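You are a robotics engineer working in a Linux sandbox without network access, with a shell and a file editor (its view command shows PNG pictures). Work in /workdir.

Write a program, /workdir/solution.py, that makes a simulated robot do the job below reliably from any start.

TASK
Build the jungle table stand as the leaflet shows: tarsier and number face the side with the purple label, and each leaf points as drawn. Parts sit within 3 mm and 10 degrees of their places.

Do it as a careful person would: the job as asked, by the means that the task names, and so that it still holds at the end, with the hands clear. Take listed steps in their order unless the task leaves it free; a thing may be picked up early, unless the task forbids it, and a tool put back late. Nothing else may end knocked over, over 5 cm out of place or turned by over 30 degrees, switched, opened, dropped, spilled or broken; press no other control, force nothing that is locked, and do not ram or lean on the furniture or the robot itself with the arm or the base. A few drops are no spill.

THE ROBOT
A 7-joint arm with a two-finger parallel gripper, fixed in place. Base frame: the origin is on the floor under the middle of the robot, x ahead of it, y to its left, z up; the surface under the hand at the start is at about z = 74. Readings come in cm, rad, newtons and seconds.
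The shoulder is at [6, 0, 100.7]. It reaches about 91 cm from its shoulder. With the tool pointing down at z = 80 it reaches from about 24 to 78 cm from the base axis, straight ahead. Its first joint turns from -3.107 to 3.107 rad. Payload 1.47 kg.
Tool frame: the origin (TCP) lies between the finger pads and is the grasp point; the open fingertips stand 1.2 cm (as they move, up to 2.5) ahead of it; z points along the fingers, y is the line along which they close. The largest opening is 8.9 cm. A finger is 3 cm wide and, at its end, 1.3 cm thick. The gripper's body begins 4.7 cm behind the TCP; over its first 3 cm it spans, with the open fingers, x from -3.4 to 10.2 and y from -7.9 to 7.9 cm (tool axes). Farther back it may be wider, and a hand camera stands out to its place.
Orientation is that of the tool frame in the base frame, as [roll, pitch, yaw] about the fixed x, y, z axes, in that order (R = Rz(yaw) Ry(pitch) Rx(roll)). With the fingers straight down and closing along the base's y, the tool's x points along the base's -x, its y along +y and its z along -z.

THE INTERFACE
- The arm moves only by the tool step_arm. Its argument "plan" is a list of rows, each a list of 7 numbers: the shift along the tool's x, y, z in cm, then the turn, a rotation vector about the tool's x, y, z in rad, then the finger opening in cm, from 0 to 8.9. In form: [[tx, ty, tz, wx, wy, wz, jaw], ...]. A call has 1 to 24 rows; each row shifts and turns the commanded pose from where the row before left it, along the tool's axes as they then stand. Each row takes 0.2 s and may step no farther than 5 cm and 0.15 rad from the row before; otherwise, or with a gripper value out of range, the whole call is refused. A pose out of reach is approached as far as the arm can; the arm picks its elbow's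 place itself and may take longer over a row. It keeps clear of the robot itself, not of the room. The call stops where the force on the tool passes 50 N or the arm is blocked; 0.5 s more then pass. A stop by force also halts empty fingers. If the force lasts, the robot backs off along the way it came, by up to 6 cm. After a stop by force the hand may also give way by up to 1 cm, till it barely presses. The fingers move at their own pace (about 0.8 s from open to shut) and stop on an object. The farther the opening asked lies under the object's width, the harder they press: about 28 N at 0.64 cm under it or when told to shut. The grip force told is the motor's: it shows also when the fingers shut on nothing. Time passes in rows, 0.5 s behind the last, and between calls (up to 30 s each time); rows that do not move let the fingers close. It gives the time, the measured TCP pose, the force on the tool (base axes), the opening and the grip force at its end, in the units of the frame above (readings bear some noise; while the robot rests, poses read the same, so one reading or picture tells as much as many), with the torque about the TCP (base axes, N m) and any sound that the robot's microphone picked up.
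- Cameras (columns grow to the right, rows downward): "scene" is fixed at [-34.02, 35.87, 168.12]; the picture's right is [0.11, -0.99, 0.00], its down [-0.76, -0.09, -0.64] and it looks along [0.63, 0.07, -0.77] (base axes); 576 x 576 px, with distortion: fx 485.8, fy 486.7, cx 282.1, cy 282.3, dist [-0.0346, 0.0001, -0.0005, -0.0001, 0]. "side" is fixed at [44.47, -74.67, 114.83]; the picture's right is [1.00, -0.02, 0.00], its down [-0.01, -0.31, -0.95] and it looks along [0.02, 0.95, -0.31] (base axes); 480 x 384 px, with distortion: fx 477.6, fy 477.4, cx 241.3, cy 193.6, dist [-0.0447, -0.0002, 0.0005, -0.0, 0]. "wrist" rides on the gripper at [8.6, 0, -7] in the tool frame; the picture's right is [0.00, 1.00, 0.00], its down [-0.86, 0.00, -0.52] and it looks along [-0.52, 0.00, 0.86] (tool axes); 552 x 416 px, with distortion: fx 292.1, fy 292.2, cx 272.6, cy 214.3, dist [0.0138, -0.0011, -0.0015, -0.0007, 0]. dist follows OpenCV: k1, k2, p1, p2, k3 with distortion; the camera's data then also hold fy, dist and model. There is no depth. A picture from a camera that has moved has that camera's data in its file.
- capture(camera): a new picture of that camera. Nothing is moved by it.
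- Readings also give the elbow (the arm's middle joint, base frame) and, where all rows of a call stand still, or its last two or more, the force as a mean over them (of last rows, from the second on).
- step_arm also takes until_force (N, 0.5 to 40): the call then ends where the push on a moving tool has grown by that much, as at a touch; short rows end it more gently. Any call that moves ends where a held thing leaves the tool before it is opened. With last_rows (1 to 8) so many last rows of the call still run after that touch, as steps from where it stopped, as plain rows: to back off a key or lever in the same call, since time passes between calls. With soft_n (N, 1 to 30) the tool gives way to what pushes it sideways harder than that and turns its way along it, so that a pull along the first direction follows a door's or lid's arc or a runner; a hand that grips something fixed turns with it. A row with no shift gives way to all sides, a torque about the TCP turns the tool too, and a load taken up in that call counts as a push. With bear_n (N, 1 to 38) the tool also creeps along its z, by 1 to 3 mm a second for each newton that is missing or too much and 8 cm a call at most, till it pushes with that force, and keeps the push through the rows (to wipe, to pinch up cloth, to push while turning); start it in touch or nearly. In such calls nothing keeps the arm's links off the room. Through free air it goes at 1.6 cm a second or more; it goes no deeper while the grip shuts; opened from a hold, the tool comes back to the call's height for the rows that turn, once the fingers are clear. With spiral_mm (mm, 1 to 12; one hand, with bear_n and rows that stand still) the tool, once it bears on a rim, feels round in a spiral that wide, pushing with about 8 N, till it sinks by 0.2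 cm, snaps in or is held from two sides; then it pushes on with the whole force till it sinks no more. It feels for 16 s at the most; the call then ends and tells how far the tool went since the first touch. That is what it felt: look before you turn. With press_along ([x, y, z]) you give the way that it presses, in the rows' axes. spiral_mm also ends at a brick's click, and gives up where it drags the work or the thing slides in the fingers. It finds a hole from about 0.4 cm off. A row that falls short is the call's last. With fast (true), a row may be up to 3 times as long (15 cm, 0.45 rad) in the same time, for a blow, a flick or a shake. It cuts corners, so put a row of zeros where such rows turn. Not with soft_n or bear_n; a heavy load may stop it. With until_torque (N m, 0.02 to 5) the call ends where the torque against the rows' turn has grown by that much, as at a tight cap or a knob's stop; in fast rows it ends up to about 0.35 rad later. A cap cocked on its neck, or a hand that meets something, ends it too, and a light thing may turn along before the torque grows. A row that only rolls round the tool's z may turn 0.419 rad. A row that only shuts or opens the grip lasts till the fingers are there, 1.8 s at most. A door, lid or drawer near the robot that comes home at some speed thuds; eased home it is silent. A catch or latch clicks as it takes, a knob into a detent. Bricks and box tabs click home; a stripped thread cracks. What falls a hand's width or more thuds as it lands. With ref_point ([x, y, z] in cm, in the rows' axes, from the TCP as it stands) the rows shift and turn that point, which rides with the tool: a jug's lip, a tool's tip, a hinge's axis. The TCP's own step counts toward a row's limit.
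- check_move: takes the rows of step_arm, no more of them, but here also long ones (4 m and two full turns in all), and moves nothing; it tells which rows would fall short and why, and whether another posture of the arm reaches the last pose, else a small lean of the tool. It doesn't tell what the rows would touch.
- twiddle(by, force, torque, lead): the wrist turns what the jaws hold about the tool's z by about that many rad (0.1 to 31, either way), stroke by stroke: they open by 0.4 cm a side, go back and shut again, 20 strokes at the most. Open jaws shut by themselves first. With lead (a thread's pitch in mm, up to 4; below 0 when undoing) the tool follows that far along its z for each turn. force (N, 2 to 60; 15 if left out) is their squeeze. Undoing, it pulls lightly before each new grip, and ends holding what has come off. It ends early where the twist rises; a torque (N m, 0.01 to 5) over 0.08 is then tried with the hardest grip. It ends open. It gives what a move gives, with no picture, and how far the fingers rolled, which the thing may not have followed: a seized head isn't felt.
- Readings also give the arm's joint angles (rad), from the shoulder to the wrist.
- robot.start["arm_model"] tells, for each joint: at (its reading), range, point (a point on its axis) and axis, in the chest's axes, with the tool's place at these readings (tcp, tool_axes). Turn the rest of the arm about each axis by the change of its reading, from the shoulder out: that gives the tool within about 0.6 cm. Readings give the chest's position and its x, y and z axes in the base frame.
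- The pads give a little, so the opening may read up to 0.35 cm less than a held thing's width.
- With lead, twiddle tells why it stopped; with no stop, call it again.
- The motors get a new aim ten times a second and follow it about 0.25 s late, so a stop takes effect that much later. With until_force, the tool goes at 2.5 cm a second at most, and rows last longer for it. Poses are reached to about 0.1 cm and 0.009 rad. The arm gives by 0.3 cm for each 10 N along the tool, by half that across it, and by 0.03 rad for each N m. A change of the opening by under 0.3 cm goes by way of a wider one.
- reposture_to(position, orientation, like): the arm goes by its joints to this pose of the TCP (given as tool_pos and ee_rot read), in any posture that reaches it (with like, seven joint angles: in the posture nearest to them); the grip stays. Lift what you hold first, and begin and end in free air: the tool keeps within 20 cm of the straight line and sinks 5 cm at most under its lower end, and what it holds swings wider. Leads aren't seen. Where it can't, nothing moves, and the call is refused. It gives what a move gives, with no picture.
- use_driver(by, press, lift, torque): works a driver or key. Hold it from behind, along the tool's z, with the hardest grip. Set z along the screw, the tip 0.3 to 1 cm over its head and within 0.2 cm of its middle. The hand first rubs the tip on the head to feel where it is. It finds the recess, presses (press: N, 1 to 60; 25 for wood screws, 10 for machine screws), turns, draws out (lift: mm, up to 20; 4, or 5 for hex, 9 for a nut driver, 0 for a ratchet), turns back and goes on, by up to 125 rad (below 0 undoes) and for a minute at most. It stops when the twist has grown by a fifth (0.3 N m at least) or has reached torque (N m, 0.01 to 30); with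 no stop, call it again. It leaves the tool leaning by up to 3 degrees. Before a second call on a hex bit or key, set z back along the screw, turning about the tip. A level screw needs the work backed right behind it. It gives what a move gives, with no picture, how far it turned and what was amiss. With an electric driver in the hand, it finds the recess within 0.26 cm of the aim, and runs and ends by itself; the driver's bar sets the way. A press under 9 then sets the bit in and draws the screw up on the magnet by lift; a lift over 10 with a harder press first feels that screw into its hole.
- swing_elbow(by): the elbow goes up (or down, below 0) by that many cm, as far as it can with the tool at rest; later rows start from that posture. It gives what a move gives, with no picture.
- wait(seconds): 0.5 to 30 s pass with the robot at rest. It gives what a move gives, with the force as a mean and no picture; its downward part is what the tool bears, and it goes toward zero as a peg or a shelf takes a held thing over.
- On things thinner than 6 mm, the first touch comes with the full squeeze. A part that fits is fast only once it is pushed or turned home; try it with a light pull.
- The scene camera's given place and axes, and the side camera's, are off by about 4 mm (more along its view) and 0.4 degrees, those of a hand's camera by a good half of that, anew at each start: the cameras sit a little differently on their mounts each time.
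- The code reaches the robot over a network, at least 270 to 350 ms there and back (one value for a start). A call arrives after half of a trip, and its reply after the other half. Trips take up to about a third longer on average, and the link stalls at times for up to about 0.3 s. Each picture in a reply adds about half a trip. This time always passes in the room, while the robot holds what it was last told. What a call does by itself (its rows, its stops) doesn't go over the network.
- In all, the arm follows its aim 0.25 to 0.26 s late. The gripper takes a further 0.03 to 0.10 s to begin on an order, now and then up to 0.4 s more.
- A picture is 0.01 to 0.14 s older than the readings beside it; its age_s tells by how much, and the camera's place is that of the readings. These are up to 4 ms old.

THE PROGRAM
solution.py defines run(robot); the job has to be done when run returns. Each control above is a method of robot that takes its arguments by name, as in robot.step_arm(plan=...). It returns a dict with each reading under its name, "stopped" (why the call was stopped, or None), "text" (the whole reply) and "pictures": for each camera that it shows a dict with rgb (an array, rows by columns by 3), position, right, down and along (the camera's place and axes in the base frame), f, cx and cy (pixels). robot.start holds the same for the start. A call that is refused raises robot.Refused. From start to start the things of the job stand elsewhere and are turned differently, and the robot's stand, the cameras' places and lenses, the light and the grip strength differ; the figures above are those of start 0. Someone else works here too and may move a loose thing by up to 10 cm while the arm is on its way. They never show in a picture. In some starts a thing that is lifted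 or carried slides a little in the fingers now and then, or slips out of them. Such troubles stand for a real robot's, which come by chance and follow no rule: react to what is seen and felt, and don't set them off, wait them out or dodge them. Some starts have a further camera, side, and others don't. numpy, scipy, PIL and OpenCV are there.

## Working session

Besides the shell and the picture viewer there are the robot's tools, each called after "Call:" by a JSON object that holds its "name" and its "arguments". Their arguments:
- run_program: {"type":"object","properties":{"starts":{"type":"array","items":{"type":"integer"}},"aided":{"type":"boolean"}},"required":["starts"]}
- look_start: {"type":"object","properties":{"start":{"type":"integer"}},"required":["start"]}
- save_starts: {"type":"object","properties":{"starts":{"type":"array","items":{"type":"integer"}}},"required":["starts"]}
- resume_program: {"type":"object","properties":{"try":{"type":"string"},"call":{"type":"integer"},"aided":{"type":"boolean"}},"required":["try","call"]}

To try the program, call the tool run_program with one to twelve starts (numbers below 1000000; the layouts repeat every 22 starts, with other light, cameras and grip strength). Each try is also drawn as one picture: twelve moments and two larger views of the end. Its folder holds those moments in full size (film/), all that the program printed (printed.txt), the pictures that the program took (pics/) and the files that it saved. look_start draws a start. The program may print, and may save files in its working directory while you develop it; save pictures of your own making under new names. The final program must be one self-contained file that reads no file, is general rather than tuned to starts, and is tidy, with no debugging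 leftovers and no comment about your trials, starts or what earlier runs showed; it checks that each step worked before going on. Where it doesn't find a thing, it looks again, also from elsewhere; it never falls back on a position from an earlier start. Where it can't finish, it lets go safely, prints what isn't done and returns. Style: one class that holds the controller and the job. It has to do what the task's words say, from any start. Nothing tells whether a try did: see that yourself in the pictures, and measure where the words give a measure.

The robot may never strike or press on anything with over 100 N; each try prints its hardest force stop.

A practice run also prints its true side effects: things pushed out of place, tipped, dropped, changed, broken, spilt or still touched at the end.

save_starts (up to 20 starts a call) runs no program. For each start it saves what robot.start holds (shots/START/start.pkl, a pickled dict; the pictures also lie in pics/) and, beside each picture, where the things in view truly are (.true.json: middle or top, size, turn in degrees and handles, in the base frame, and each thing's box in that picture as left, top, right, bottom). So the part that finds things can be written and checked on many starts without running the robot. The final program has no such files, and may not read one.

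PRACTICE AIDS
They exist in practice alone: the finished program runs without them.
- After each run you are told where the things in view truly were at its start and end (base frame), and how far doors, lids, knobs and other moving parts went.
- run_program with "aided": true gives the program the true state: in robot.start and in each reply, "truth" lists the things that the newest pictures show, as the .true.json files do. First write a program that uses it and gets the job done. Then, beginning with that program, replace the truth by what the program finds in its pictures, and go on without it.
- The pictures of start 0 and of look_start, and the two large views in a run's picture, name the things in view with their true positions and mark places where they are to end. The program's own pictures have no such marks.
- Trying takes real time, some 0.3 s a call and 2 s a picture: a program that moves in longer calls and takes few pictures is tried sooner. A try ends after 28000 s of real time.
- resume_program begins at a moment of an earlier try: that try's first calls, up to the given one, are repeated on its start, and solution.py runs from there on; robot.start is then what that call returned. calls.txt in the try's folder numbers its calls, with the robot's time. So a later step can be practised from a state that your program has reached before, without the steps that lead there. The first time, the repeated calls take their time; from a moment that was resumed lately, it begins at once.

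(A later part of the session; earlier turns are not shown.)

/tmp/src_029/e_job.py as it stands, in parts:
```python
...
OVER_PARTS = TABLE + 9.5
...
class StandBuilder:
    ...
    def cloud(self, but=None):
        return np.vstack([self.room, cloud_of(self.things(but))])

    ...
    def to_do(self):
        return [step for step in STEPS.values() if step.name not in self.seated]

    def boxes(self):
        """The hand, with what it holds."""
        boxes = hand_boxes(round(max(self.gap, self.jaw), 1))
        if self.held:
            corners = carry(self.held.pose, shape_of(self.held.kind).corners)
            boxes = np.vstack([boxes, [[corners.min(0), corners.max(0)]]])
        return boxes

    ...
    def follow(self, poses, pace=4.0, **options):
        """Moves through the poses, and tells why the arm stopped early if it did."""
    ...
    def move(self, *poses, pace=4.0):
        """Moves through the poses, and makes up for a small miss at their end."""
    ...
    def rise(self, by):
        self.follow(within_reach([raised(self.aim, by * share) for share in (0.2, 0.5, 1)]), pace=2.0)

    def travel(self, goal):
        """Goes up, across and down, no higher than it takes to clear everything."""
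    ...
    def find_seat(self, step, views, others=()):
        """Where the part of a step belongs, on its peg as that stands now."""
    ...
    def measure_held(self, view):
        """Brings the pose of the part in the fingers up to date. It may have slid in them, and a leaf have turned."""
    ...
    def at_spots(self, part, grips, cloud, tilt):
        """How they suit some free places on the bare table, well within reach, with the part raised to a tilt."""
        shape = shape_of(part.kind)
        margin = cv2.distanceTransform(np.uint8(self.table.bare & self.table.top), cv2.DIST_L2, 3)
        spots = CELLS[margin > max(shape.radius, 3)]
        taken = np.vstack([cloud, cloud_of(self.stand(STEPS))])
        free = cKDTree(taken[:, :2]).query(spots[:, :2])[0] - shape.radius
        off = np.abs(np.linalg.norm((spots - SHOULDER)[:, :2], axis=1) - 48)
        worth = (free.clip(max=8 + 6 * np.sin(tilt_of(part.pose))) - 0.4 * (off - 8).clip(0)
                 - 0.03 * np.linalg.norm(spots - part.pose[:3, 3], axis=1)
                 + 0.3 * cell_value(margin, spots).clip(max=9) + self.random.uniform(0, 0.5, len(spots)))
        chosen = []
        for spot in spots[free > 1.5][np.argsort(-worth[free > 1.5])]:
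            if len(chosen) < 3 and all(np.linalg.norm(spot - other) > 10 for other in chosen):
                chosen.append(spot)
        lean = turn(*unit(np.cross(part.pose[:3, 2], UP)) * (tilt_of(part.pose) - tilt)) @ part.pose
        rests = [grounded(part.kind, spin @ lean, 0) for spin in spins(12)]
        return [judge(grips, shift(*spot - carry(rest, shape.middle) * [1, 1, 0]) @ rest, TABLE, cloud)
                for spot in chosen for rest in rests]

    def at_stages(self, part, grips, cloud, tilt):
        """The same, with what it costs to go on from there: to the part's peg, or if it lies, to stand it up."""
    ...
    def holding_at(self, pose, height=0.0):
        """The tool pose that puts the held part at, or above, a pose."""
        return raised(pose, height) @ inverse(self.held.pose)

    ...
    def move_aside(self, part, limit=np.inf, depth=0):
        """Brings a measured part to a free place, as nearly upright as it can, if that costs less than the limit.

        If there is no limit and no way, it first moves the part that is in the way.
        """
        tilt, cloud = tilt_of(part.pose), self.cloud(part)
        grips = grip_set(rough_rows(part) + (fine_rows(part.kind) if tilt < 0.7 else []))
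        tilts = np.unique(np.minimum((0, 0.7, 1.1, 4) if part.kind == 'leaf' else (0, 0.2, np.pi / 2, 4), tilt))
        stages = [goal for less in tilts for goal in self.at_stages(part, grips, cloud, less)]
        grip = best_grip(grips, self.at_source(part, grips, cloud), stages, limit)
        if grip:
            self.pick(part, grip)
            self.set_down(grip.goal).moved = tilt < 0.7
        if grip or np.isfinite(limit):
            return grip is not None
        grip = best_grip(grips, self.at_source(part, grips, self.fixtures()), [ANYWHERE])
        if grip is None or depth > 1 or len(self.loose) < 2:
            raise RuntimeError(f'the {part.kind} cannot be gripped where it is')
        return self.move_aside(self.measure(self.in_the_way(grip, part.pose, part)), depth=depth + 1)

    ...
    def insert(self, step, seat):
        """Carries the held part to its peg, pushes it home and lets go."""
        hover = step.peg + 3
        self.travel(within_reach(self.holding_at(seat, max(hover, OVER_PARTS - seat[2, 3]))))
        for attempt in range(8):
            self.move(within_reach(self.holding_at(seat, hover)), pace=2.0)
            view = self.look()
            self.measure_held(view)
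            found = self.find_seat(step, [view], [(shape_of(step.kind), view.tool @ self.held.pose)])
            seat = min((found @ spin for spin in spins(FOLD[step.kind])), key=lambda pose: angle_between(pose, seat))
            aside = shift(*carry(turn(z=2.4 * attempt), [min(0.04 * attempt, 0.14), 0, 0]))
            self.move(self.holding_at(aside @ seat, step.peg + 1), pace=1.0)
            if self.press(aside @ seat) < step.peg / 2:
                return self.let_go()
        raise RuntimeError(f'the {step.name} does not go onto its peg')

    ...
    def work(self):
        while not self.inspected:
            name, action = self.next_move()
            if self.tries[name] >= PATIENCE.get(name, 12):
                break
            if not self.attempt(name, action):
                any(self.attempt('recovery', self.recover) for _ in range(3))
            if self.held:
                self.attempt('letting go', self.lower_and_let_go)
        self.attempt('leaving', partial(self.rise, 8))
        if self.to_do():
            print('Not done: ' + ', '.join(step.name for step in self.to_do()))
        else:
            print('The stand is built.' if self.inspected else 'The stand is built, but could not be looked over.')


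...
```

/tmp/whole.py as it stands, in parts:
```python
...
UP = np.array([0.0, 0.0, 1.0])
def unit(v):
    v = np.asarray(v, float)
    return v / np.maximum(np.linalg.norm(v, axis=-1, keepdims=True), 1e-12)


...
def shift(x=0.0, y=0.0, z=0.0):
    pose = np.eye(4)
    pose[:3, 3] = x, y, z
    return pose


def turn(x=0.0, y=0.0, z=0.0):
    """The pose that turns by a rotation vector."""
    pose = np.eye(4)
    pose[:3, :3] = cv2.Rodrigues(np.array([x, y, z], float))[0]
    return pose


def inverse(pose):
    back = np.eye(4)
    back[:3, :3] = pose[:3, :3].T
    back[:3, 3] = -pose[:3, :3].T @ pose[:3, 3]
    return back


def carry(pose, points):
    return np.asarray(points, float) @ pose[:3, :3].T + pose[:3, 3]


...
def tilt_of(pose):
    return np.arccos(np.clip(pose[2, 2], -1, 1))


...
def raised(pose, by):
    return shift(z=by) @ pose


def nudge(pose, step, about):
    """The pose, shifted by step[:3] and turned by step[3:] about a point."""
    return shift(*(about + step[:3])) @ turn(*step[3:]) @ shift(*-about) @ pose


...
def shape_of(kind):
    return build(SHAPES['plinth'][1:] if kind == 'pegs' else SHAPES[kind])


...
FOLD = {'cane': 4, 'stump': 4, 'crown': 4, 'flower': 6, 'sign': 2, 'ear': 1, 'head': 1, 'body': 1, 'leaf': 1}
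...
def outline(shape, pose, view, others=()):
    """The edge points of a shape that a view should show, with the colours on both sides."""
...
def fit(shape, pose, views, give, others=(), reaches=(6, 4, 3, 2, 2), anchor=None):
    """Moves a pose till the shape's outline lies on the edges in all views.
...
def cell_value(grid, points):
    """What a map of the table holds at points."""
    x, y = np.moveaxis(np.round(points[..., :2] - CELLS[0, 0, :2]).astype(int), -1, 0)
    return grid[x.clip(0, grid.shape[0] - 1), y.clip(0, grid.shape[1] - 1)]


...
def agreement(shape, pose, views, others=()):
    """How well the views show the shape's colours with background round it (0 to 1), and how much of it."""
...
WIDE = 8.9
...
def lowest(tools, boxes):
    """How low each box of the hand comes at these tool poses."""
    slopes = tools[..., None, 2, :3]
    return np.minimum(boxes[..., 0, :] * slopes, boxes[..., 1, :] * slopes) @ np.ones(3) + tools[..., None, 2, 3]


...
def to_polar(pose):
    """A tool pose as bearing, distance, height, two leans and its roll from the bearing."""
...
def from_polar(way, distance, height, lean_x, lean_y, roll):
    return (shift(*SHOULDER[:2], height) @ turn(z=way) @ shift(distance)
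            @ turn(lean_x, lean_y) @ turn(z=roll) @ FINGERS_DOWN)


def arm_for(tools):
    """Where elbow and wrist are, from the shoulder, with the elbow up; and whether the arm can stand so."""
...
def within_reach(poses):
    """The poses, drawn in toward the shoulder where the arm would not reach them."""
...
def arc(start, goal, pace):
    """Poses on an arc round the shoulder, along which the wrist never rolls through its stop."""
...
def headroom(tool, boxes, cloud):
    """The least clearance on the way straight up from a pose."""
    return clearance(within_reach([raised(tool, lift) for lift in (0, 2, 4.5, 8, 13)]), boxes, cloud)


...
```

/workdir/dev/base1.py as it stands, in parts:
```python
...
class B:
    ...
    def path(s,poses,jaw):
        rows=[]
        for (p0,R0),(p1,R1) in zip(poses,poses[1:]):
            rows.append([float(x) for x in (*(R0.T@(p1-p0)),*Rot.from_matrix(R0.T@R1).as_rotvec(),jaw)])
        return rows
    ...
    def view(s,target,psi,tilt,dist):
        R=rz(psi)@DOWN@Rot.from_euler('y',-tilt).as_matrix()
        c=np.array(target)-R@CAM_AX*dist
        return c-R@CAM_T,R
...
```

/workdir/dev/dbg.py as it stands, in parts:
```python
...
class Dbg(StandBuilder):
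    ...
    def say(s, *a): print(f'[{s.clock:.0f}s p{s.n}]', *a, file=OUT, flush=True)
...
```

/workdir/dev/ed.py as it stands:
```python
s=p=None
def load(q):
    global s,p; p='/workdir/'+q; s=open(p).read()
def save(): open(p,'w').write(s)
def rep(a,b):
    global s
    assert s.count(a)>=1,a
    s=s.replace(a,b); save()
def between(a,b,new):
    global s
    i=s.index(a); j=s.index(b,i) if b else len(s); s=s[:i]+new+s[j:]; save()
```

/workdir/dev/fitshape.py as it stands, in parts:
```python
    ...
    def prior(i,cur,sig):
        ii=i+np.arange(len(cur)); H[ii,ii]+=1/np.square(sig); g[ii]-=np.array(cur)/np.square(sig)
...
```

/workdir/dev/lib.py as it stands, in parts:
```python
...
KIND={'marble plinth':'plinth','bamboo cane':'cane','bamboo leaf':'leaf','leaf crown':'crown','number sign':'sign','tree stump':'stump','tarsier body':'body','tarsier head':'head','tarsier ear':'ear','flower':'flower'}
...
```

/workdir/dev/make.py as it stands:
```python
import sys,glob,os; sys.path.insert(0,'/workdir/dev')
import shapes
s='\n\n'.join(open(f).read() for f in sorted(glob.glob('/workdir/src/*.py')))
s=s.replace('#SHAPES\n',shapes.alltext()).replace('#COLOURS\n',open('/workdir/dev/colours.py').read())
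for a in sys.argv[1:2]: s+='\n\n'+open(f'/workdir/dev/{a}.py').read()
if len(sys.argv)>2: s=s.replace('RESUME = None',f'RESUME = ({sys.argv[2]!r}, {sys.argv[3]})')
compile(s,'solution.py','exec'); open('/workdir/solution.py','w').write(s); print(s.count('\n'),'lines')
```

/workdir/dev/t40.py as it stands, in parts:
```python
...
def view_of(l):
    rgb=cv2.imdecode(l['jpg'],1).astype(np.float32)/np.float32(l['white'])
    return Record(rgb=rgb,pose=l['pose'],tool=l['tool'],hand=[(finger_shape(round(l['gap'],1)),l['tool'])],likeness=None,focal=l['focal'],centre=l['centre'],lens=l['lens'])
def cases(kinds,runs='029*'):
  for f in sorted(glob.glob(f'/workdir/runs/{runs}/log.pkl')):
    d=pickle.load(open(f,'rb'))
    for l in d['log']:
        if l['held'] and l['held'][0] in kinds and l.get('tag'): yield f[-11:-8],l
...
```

```bash
cd /workdir && python3 - <<'E'
import sys; sys.path.insert(0,'dev')
from ed import *
load('src/e_job.py')
between("    def measure_held(self, view):","    # ------------------------------------------------------------ choosing grips",'''    def measure_held(self, view):
        """Brings the pose of the part in the fingers up to date.

        It may have slid down in them or turned, but a turn can be told only where much of its outline shows.
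        """
        kind, pose = self.held.kind, self.held.pose
        shape, own = shape_of(kind), Record(**vars(view))
        own.pose, own.hand = inverse(view.tool) @ view.pose, [(view.hand[0][0], np.eye(4))]
        plain = outline(shape, pose, own).weight.sum() > 17
        aside = 0.08 if plain else 0.03
        guesses = [fit(shape, raised(view.tool @ pose, -drop), [view], [aside, aside, 0.17, 0.01, 0.01, 0.02],
                       reaches=(8, 6, 4, 3, 2, 2)) for drop in (0, 0.5, 1)]
        result = guesses[np.argmax([guess.match for guess in guesses] - np.array([0, 0.12, 0.15]))]
        result.pose = inverse(view.tool) @ result.pose
        if plain:
            angles = (-0.3, -0.2, -0.13, -0.07, 0.07, 0.13, 0.2, 0.3) if result.match < 0.45 else ()
            starts = [result.pose] + [nudge(pose, np.r_[0, 0, 0, 0, angle, 0], 2 * UP) for angle in angles]
            starts += [pose @ turn(z=angle) for angle in angles if kind == 'leaf']
            free = 0.06 if kind == 'leaf' else 0.004
            turned = max((fit(shape, start, [own], [0.3, 0.08, 0.4, free, 0.06, free], reaches=(12, 8, 6, 4, 3, 2))
                          for start in starts), key=lambda guess: guess.match)
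            if turned.match > max(result.match + 0.12, 0.3 + 2 / (turned.seen + 1)):
                result = turned
        if result.match > 0.25:
            self.held.pose = result.pose
        elif plain and agreement(shape, pose, [own]).inside < 0.6:
            raise RuntimeError(f'the {kind} sits badly in the fingers')

''')
E
cd dev; cat > t42.py <<'E'
from t40 import *
class S(StandBuilder):
    def __init__(s): pass
res={}
for s,l in cases(list(FOLD)):
    kind=l['held'][0]
    if l['tag']=='lifted': continue
    T=l['truth']; T0=T['things'] if isinstance(T,dict) else T
    v=view_of(l); prior=l['tool']@l['held'][1]; sh=shape_of(kind); mid=sh.middle; R=l['tool'][:3,:3]
    b=S(); b.held=Record(kind=kind,pose=l['held'][1])
    try: b.measure_held(v)
    except RuntimeError as e: print(s,l['n'],e); continue
    seen=outline(sh,prior,v).weight.sum()
    T=[t for t in T0 if KIND.get(t['name'])==kind]
    if not T: res.setdefault(kind+'?',[]).append(seen); continue
    e=min(T,key=lambda t:np.linalg.norm(t['centre']-carry(prior,mid)))
    if np.linalg.norm(e['centre']-carry(prior,mid))>1.5: continue
    err=lambda p:(carry(p,mid)-e['centre'])@prior[:3,:3]
    row=[err(prior),err(l['tool']@l.get('held2',l['held'][1])),err(l['tool']@b.held.pose)]
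    if kind=='ear':
        b.plinth=l['things'][0][1]; b.seated=l['seated']; b.loose=[Record(kind=k,pose=p) for k,p in l['things'][1+len(b.seated):]]
        step=b.to_do()[0]; seat=b.find_seat(step,[v],[(sh,l['tool']@b.held.pose)])
        h=[t for t in T0 if 'head' in t['name']][0]; tp=shift(*h['centre'])@turn(z=np.radians(h['yaw']))@shift(0,.07,-h['size'][2]/2)@step.place
        row.append((seat-tp)[:3,3]@prior[:3,:3]); row.append(row[2]-row[3])
    res.setdefault(kind+(l['tag'] if kind=='ear' else ''),[]).append((np.array(row),prior[:3,:3].T@R,e['tilt'],s,l['n'],seen))
print('kind n | x rms: prior used new | y | z')
for kind,rows in res.items():
    if kind[-1]=='?': print(kind,np.array(rows).round()); continue
    E=np.array([r[0] for r in rows]); off=np.median(E[:,2],0) if kind in ('body','head','leaf') else np.r_[0,0,0]
    E=np.array([(r[0]-off)@r[1] for r in rows])
    print(kind,len(rows),*(np.sqrt((E[...,k]**2).mean(0)) for k in range(3)),'seen',round(min(r[5] for r in rows)))
    for r,e in zip(rows,E):
        if np.abs(e[2]).max()>.16: print('    ',r[3],r[4],'tilt',r[2],'x',e[:,0],'y',e[:,1],'z',e[:,2])
E
OMP_NUM_THREADS=1 python3 t42.py
```

```text
kind n | x rms: prior used new | y | z
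stump 8 [0.07 0.05 0.04] [0.07 0.08 0.08] [0.23 0.05 0.08] seen 55
flower? [73. 72. 74. 70. 74. 73. 75. 74. 75. 70. 71. 70. 71. 73. 73. 72. 73.]
body 7 [0.08 0.06 0.06] [0.06 0.04 0.04] [0.04 0.03 0.03] seen 69
head 7 [0.06 0.07 0.08] [0.05 0.04 0.04] [0.06 0.05 0.04] seen 90
     152 66 tilt 0 x [0.08 0.14 0.16] y [ 0.02 -0.    0.  ] z [0.07 0.05 0.01]
earhigh 18 [0.06 0.06 0.06 0.04 0.05] [0.05 0.05 0.05 0.07 0.06] [0.13 0.13 0.07 0.02 0.08] seen 10
     142 76 tilt 1 x [-0.08 -0.08 -0.07 -0.   -0.06] y [ 0.03  0.03  0.03  0.11 -0.08] z [ 0.1   0.1   0.16 -0.02  0.19]
earhover 18 [0.07 0.11 0.08 0.05 0.06] [0.06 0.05 0.06 0.06 0.05] [0.15 0.15 0.09 0.03 0.1 ] seen 10
     148 65 tilt 0 x [-0.16 -0.19 -0.16 -0.1  -0.06] y [-0.08 -0.08 -0.08 -0.02 -0.06] z [ 0.05  0.05  0.02 -0.03  0.05]
     149 90 tilt 0 x [-0.16 -0.37 -0.2  -0.07 -0.14] y [ 0.01  0.02  0.01  0.05 -0.03] z [-0.01  0.22  0.19 -0.03  0.22]
     152 87 tilt 1 x [-0.06 -0.06 -0.06  0.03 -0.09] y [0.01 0.01 0.01 0.   0.01] z [-0.24 -0.24 -0.24 -0.02 -0.21]
cane 35 [0.08 0.05 0.05] [0.05 0.05 0.05] [0.1  0.08 0.07] seen 40
leaf 21 [0.07 0.05 0.04] [0.13 0.05 0.05] [0.05 0.04 0.03] seen 109
sign 7 [0.08 0.05 0.07] [0.07 0.06 0.06] [0.07 0.07 0.1 ] seen 34
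     148 139 tilt 1 x [0.04 0.09 0.11] y [0.05 0.07 0.07] z [-0.18 -0.18 -0.2 ]
crown 7 [0.06 0.06 0.05] [0.03 0.04 0.04] [0.05 0.05 0.06] seen 134
```

```bash
cd /workdir && python3 - <<'E'
import sys; sys.path.insert(0,'dev')
from ed import *
load('src/e_job.py')
rep("        hover = step.peg + 3\n","        hover = 7 if step.kind == 'ear' else step.peg + 3  # Lower down, an ear would not stand out from the head.\n")
rep("""        margin = cv2.distanceTransform(np.uint8(self.table.bare & self.table.top), cv2.DIST_L2, 3)
""","""        margin, edge = (cv2.distanceTransform(np.uint8(area), cv2.DIST_L2, 3)
                        for area in (self.table.bare & self.table.top, self.table.top))
""")
rep("""        worth = (free.clip(max=8 + 6 * np.sin(tilt_of(part.pose))) - 0.4 * (off - 8).clip(0)
                 - 0.03 * np.linalg.norm(spots - part.pose[:3, 3], axis=1)
""","""        lying = min(tilt_of(part.pose), 1)
        worth = (free.clip(max=8 + 6 * lying) + 0.4 * cell_value(edge, spots).clip(max=8 + 8 * lying)
                 - 0.4 * (off - 8).clip(0) - 0.03 * np.linalg.norm(spots - part.pose[:3, 3], axis=1)
""")
rep("turn(*unit(np.cross(part.pose[:3, 2], UP)) * (tilt_of","turn(*unit(np.cross(part.pose[:3, 2], UP) + [1e-6, 0, 0]) * (tilt_of")
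rep("""        tilts = np.unique(np.minimum((0, 0.7, 1.1, 4) if part.kind == 'leaf' else (0, 0.2, np.pi / 2, 4), tilt))
        stages = [goal for less in tilts for goal in self.at_stages(part, grips, cloud, less)]
""","""        tilts = (0, 0.7, 1.1) if part.kind == 'leaf' else (0, 0.2, np.pi / 2) if tilt > 1.95 else (0, 0.2)
        stages = [goal for less in {min(tilt, other) for other in (*tilts, np.pi)}
                  for goal in self.at_stages(part, grips, cloud, less)]
""")
rep("PATIENCE.get(name, 12)","PATIENCE.get(name, 30)")
E
cat > /tmp/drop_tail.py <<'E'
_ins = Dbg.insert
Dbg.dropped = set()
RNG = np.random.default_rng(int(time.time() * 1000) % 100000)
def insert(s, step, seat):
    if step.name in s.dropped or (step.kind == 'cane' and RNG.random() < 0.6): 
        s.dropped.add(step.name); return _ins(s, step, seat)
    s.dropped.add(step.name)
    s.rise(OVER_PARTS + 1 - lowest(s.aim, s.boxes()).min())
    goal = within_reach(s.holding_at(seat, max(step.peg + 3, OVER_PARTS - seat[2, 3])))
    mode = RNG.integers(3)
    path = arc(s.aim, raised(goal, s.aim[2, 3] - goal[2, 3]), 4.0)
    if mode:
        mid = path[int(RNG.uniform(0.1, 0.8) * len(path))]
        if headroom(mid, s.boxes(), s.cloud()) > 2: s.travel(mid)
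    if mode != 1:
        p = to_polar(s.aim); p[3:5] += RNG.uniform(-0.6, 0.6, 2); p[2] += 1.5
        q = within_reach(from_polar(*p))
        if arm_for(q).can and lowest(q, s.boxes()).min() > OVER_PARTS - 1 and headroom(q, s.boxes(), s.cloud()) > 2: s.move(q)
    s.say('DROP', step.kind, mode, s.tool[:3, 3])
    s.held, s.lost_at, s.jaw = None, s.tool[:3, 3], WIDE
    s.follow([s.aim])
    raise RuntimeError(f'the {step.kind} was dropped for practice')
Dbg.insert = insert
E
cat dev/dbg.py /tmp/drop_tail.py > dev/dbgd.py && python3 dev/make.py dbgd && cd dev && OMP_NUM_THREADS=1 timeout 500 python3 t38.py stump crown flower sign cane head 2>&1 | cut -c1-200
```

```text
1989 lines
stump tilt 96 down [-0.8 -0.5  0.1] c8.3 w4.3 L20>64 t11 (12s)
stump tilt 140 down [-0.  -0.6  0.8] c10.7 w4.6 L30>20 t90 (14s) | c5.0 w4.3 L20>59 t11 (11s)
stump tilt 136 down [0.5 0.5 0.7] c13.2 w4.9 L40>21 t90 (15s) | c5.0 w4.4 L60>19 t11 (12s)
stump tilt 180 down [-0. -0.  1.] c13.0 w4.6 L30>60 t90 (21s) | c5.4 w4.3 L10>69 t11 (12s)
crown tilt 84 down [-0.7  0.7 -0.1] c3.5 w3.7 L30>55 t0 (10s)
crown tilt 79 down [-1.   0.1 -0.2] c3.9 w4.9 L20>59 t0 (10s)
crown tilt 180 down [-0. -0.  1.] c10.5 w2.7 L40>50 t90 (23s) | c4.1 w2.7 L20>59 t11 (10s)
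crown tilt 148 down [-0.5 -0.   0.9] c8.8 w2.7 L30>28 t90 (13s) | c3.9 w2.7 L30>49 t11 (10s)
flower tilt 180 down [-0. -0.  1.] c15.4 w1.8 L30>60 t90 (11s) | c5.0 w3.0 L60>30 t0 (14s)
flower tilt 79 down [-0.8  0.5 -0.2] c4.4 w3.0 L10>69 t0 (13s)
sign tilt 101 down [-0.1 -1.   0.2] c11.5 w3.1 L11>11 t101 (7s) | c5.1 w4.8 L50>48 t11 (5s)
sign tilt 92 down [ 0.4 -0.9  0. ] c11.4 w2.7 L0>0 t92 (5s) | c5.6 w2.7 L20>60 t11 (6s)
sign tilt 78 down [ 1.  -0.  -0.2] c3.3 w0.8 L50>28 t0 (11s)
sign tilt 175 down [ 0.1 -0.   1. ] c9.1 w2.7 L60>26 t90 (21s) | c3.0 w0.8 L50>40 t0 (9s)
cane tilt 90 down [ 0.3 -0.9 -0. ] c10.2 w2.7 L0>0 t90 (6s) | c4.3 w2.3 L50>28 t11 (6s)
cane tilt 180 down [-0. -0.  1.] c12.3 w2.3 L60>30 t90 (26s) | c4.3 w2.7 L40>39 t11 (5s)
head tilt 104 down [-0.  -1.   0.3] c9.6 w5.9 L0>0 t104 (15s) | c4.4 w5.6 L30>63 t11 (14s)
head tilt 152 down [-0.  -0.5  0.9] c11.5 w5.6 L40>22 t90 (16s) | c3.9 w5.6 L20>59 t11 (12s)
head tilt 96 down [-1.  -0.3  0.1] c4.7 w4.9 L30>55 t11 (15s)
head tilt 130 down [ 0.5 -0.5  0.6] c9.1 w5.5 L30>10 t90 (19s) | c4.1 w5.5 L50>29 t11 (12s)
```

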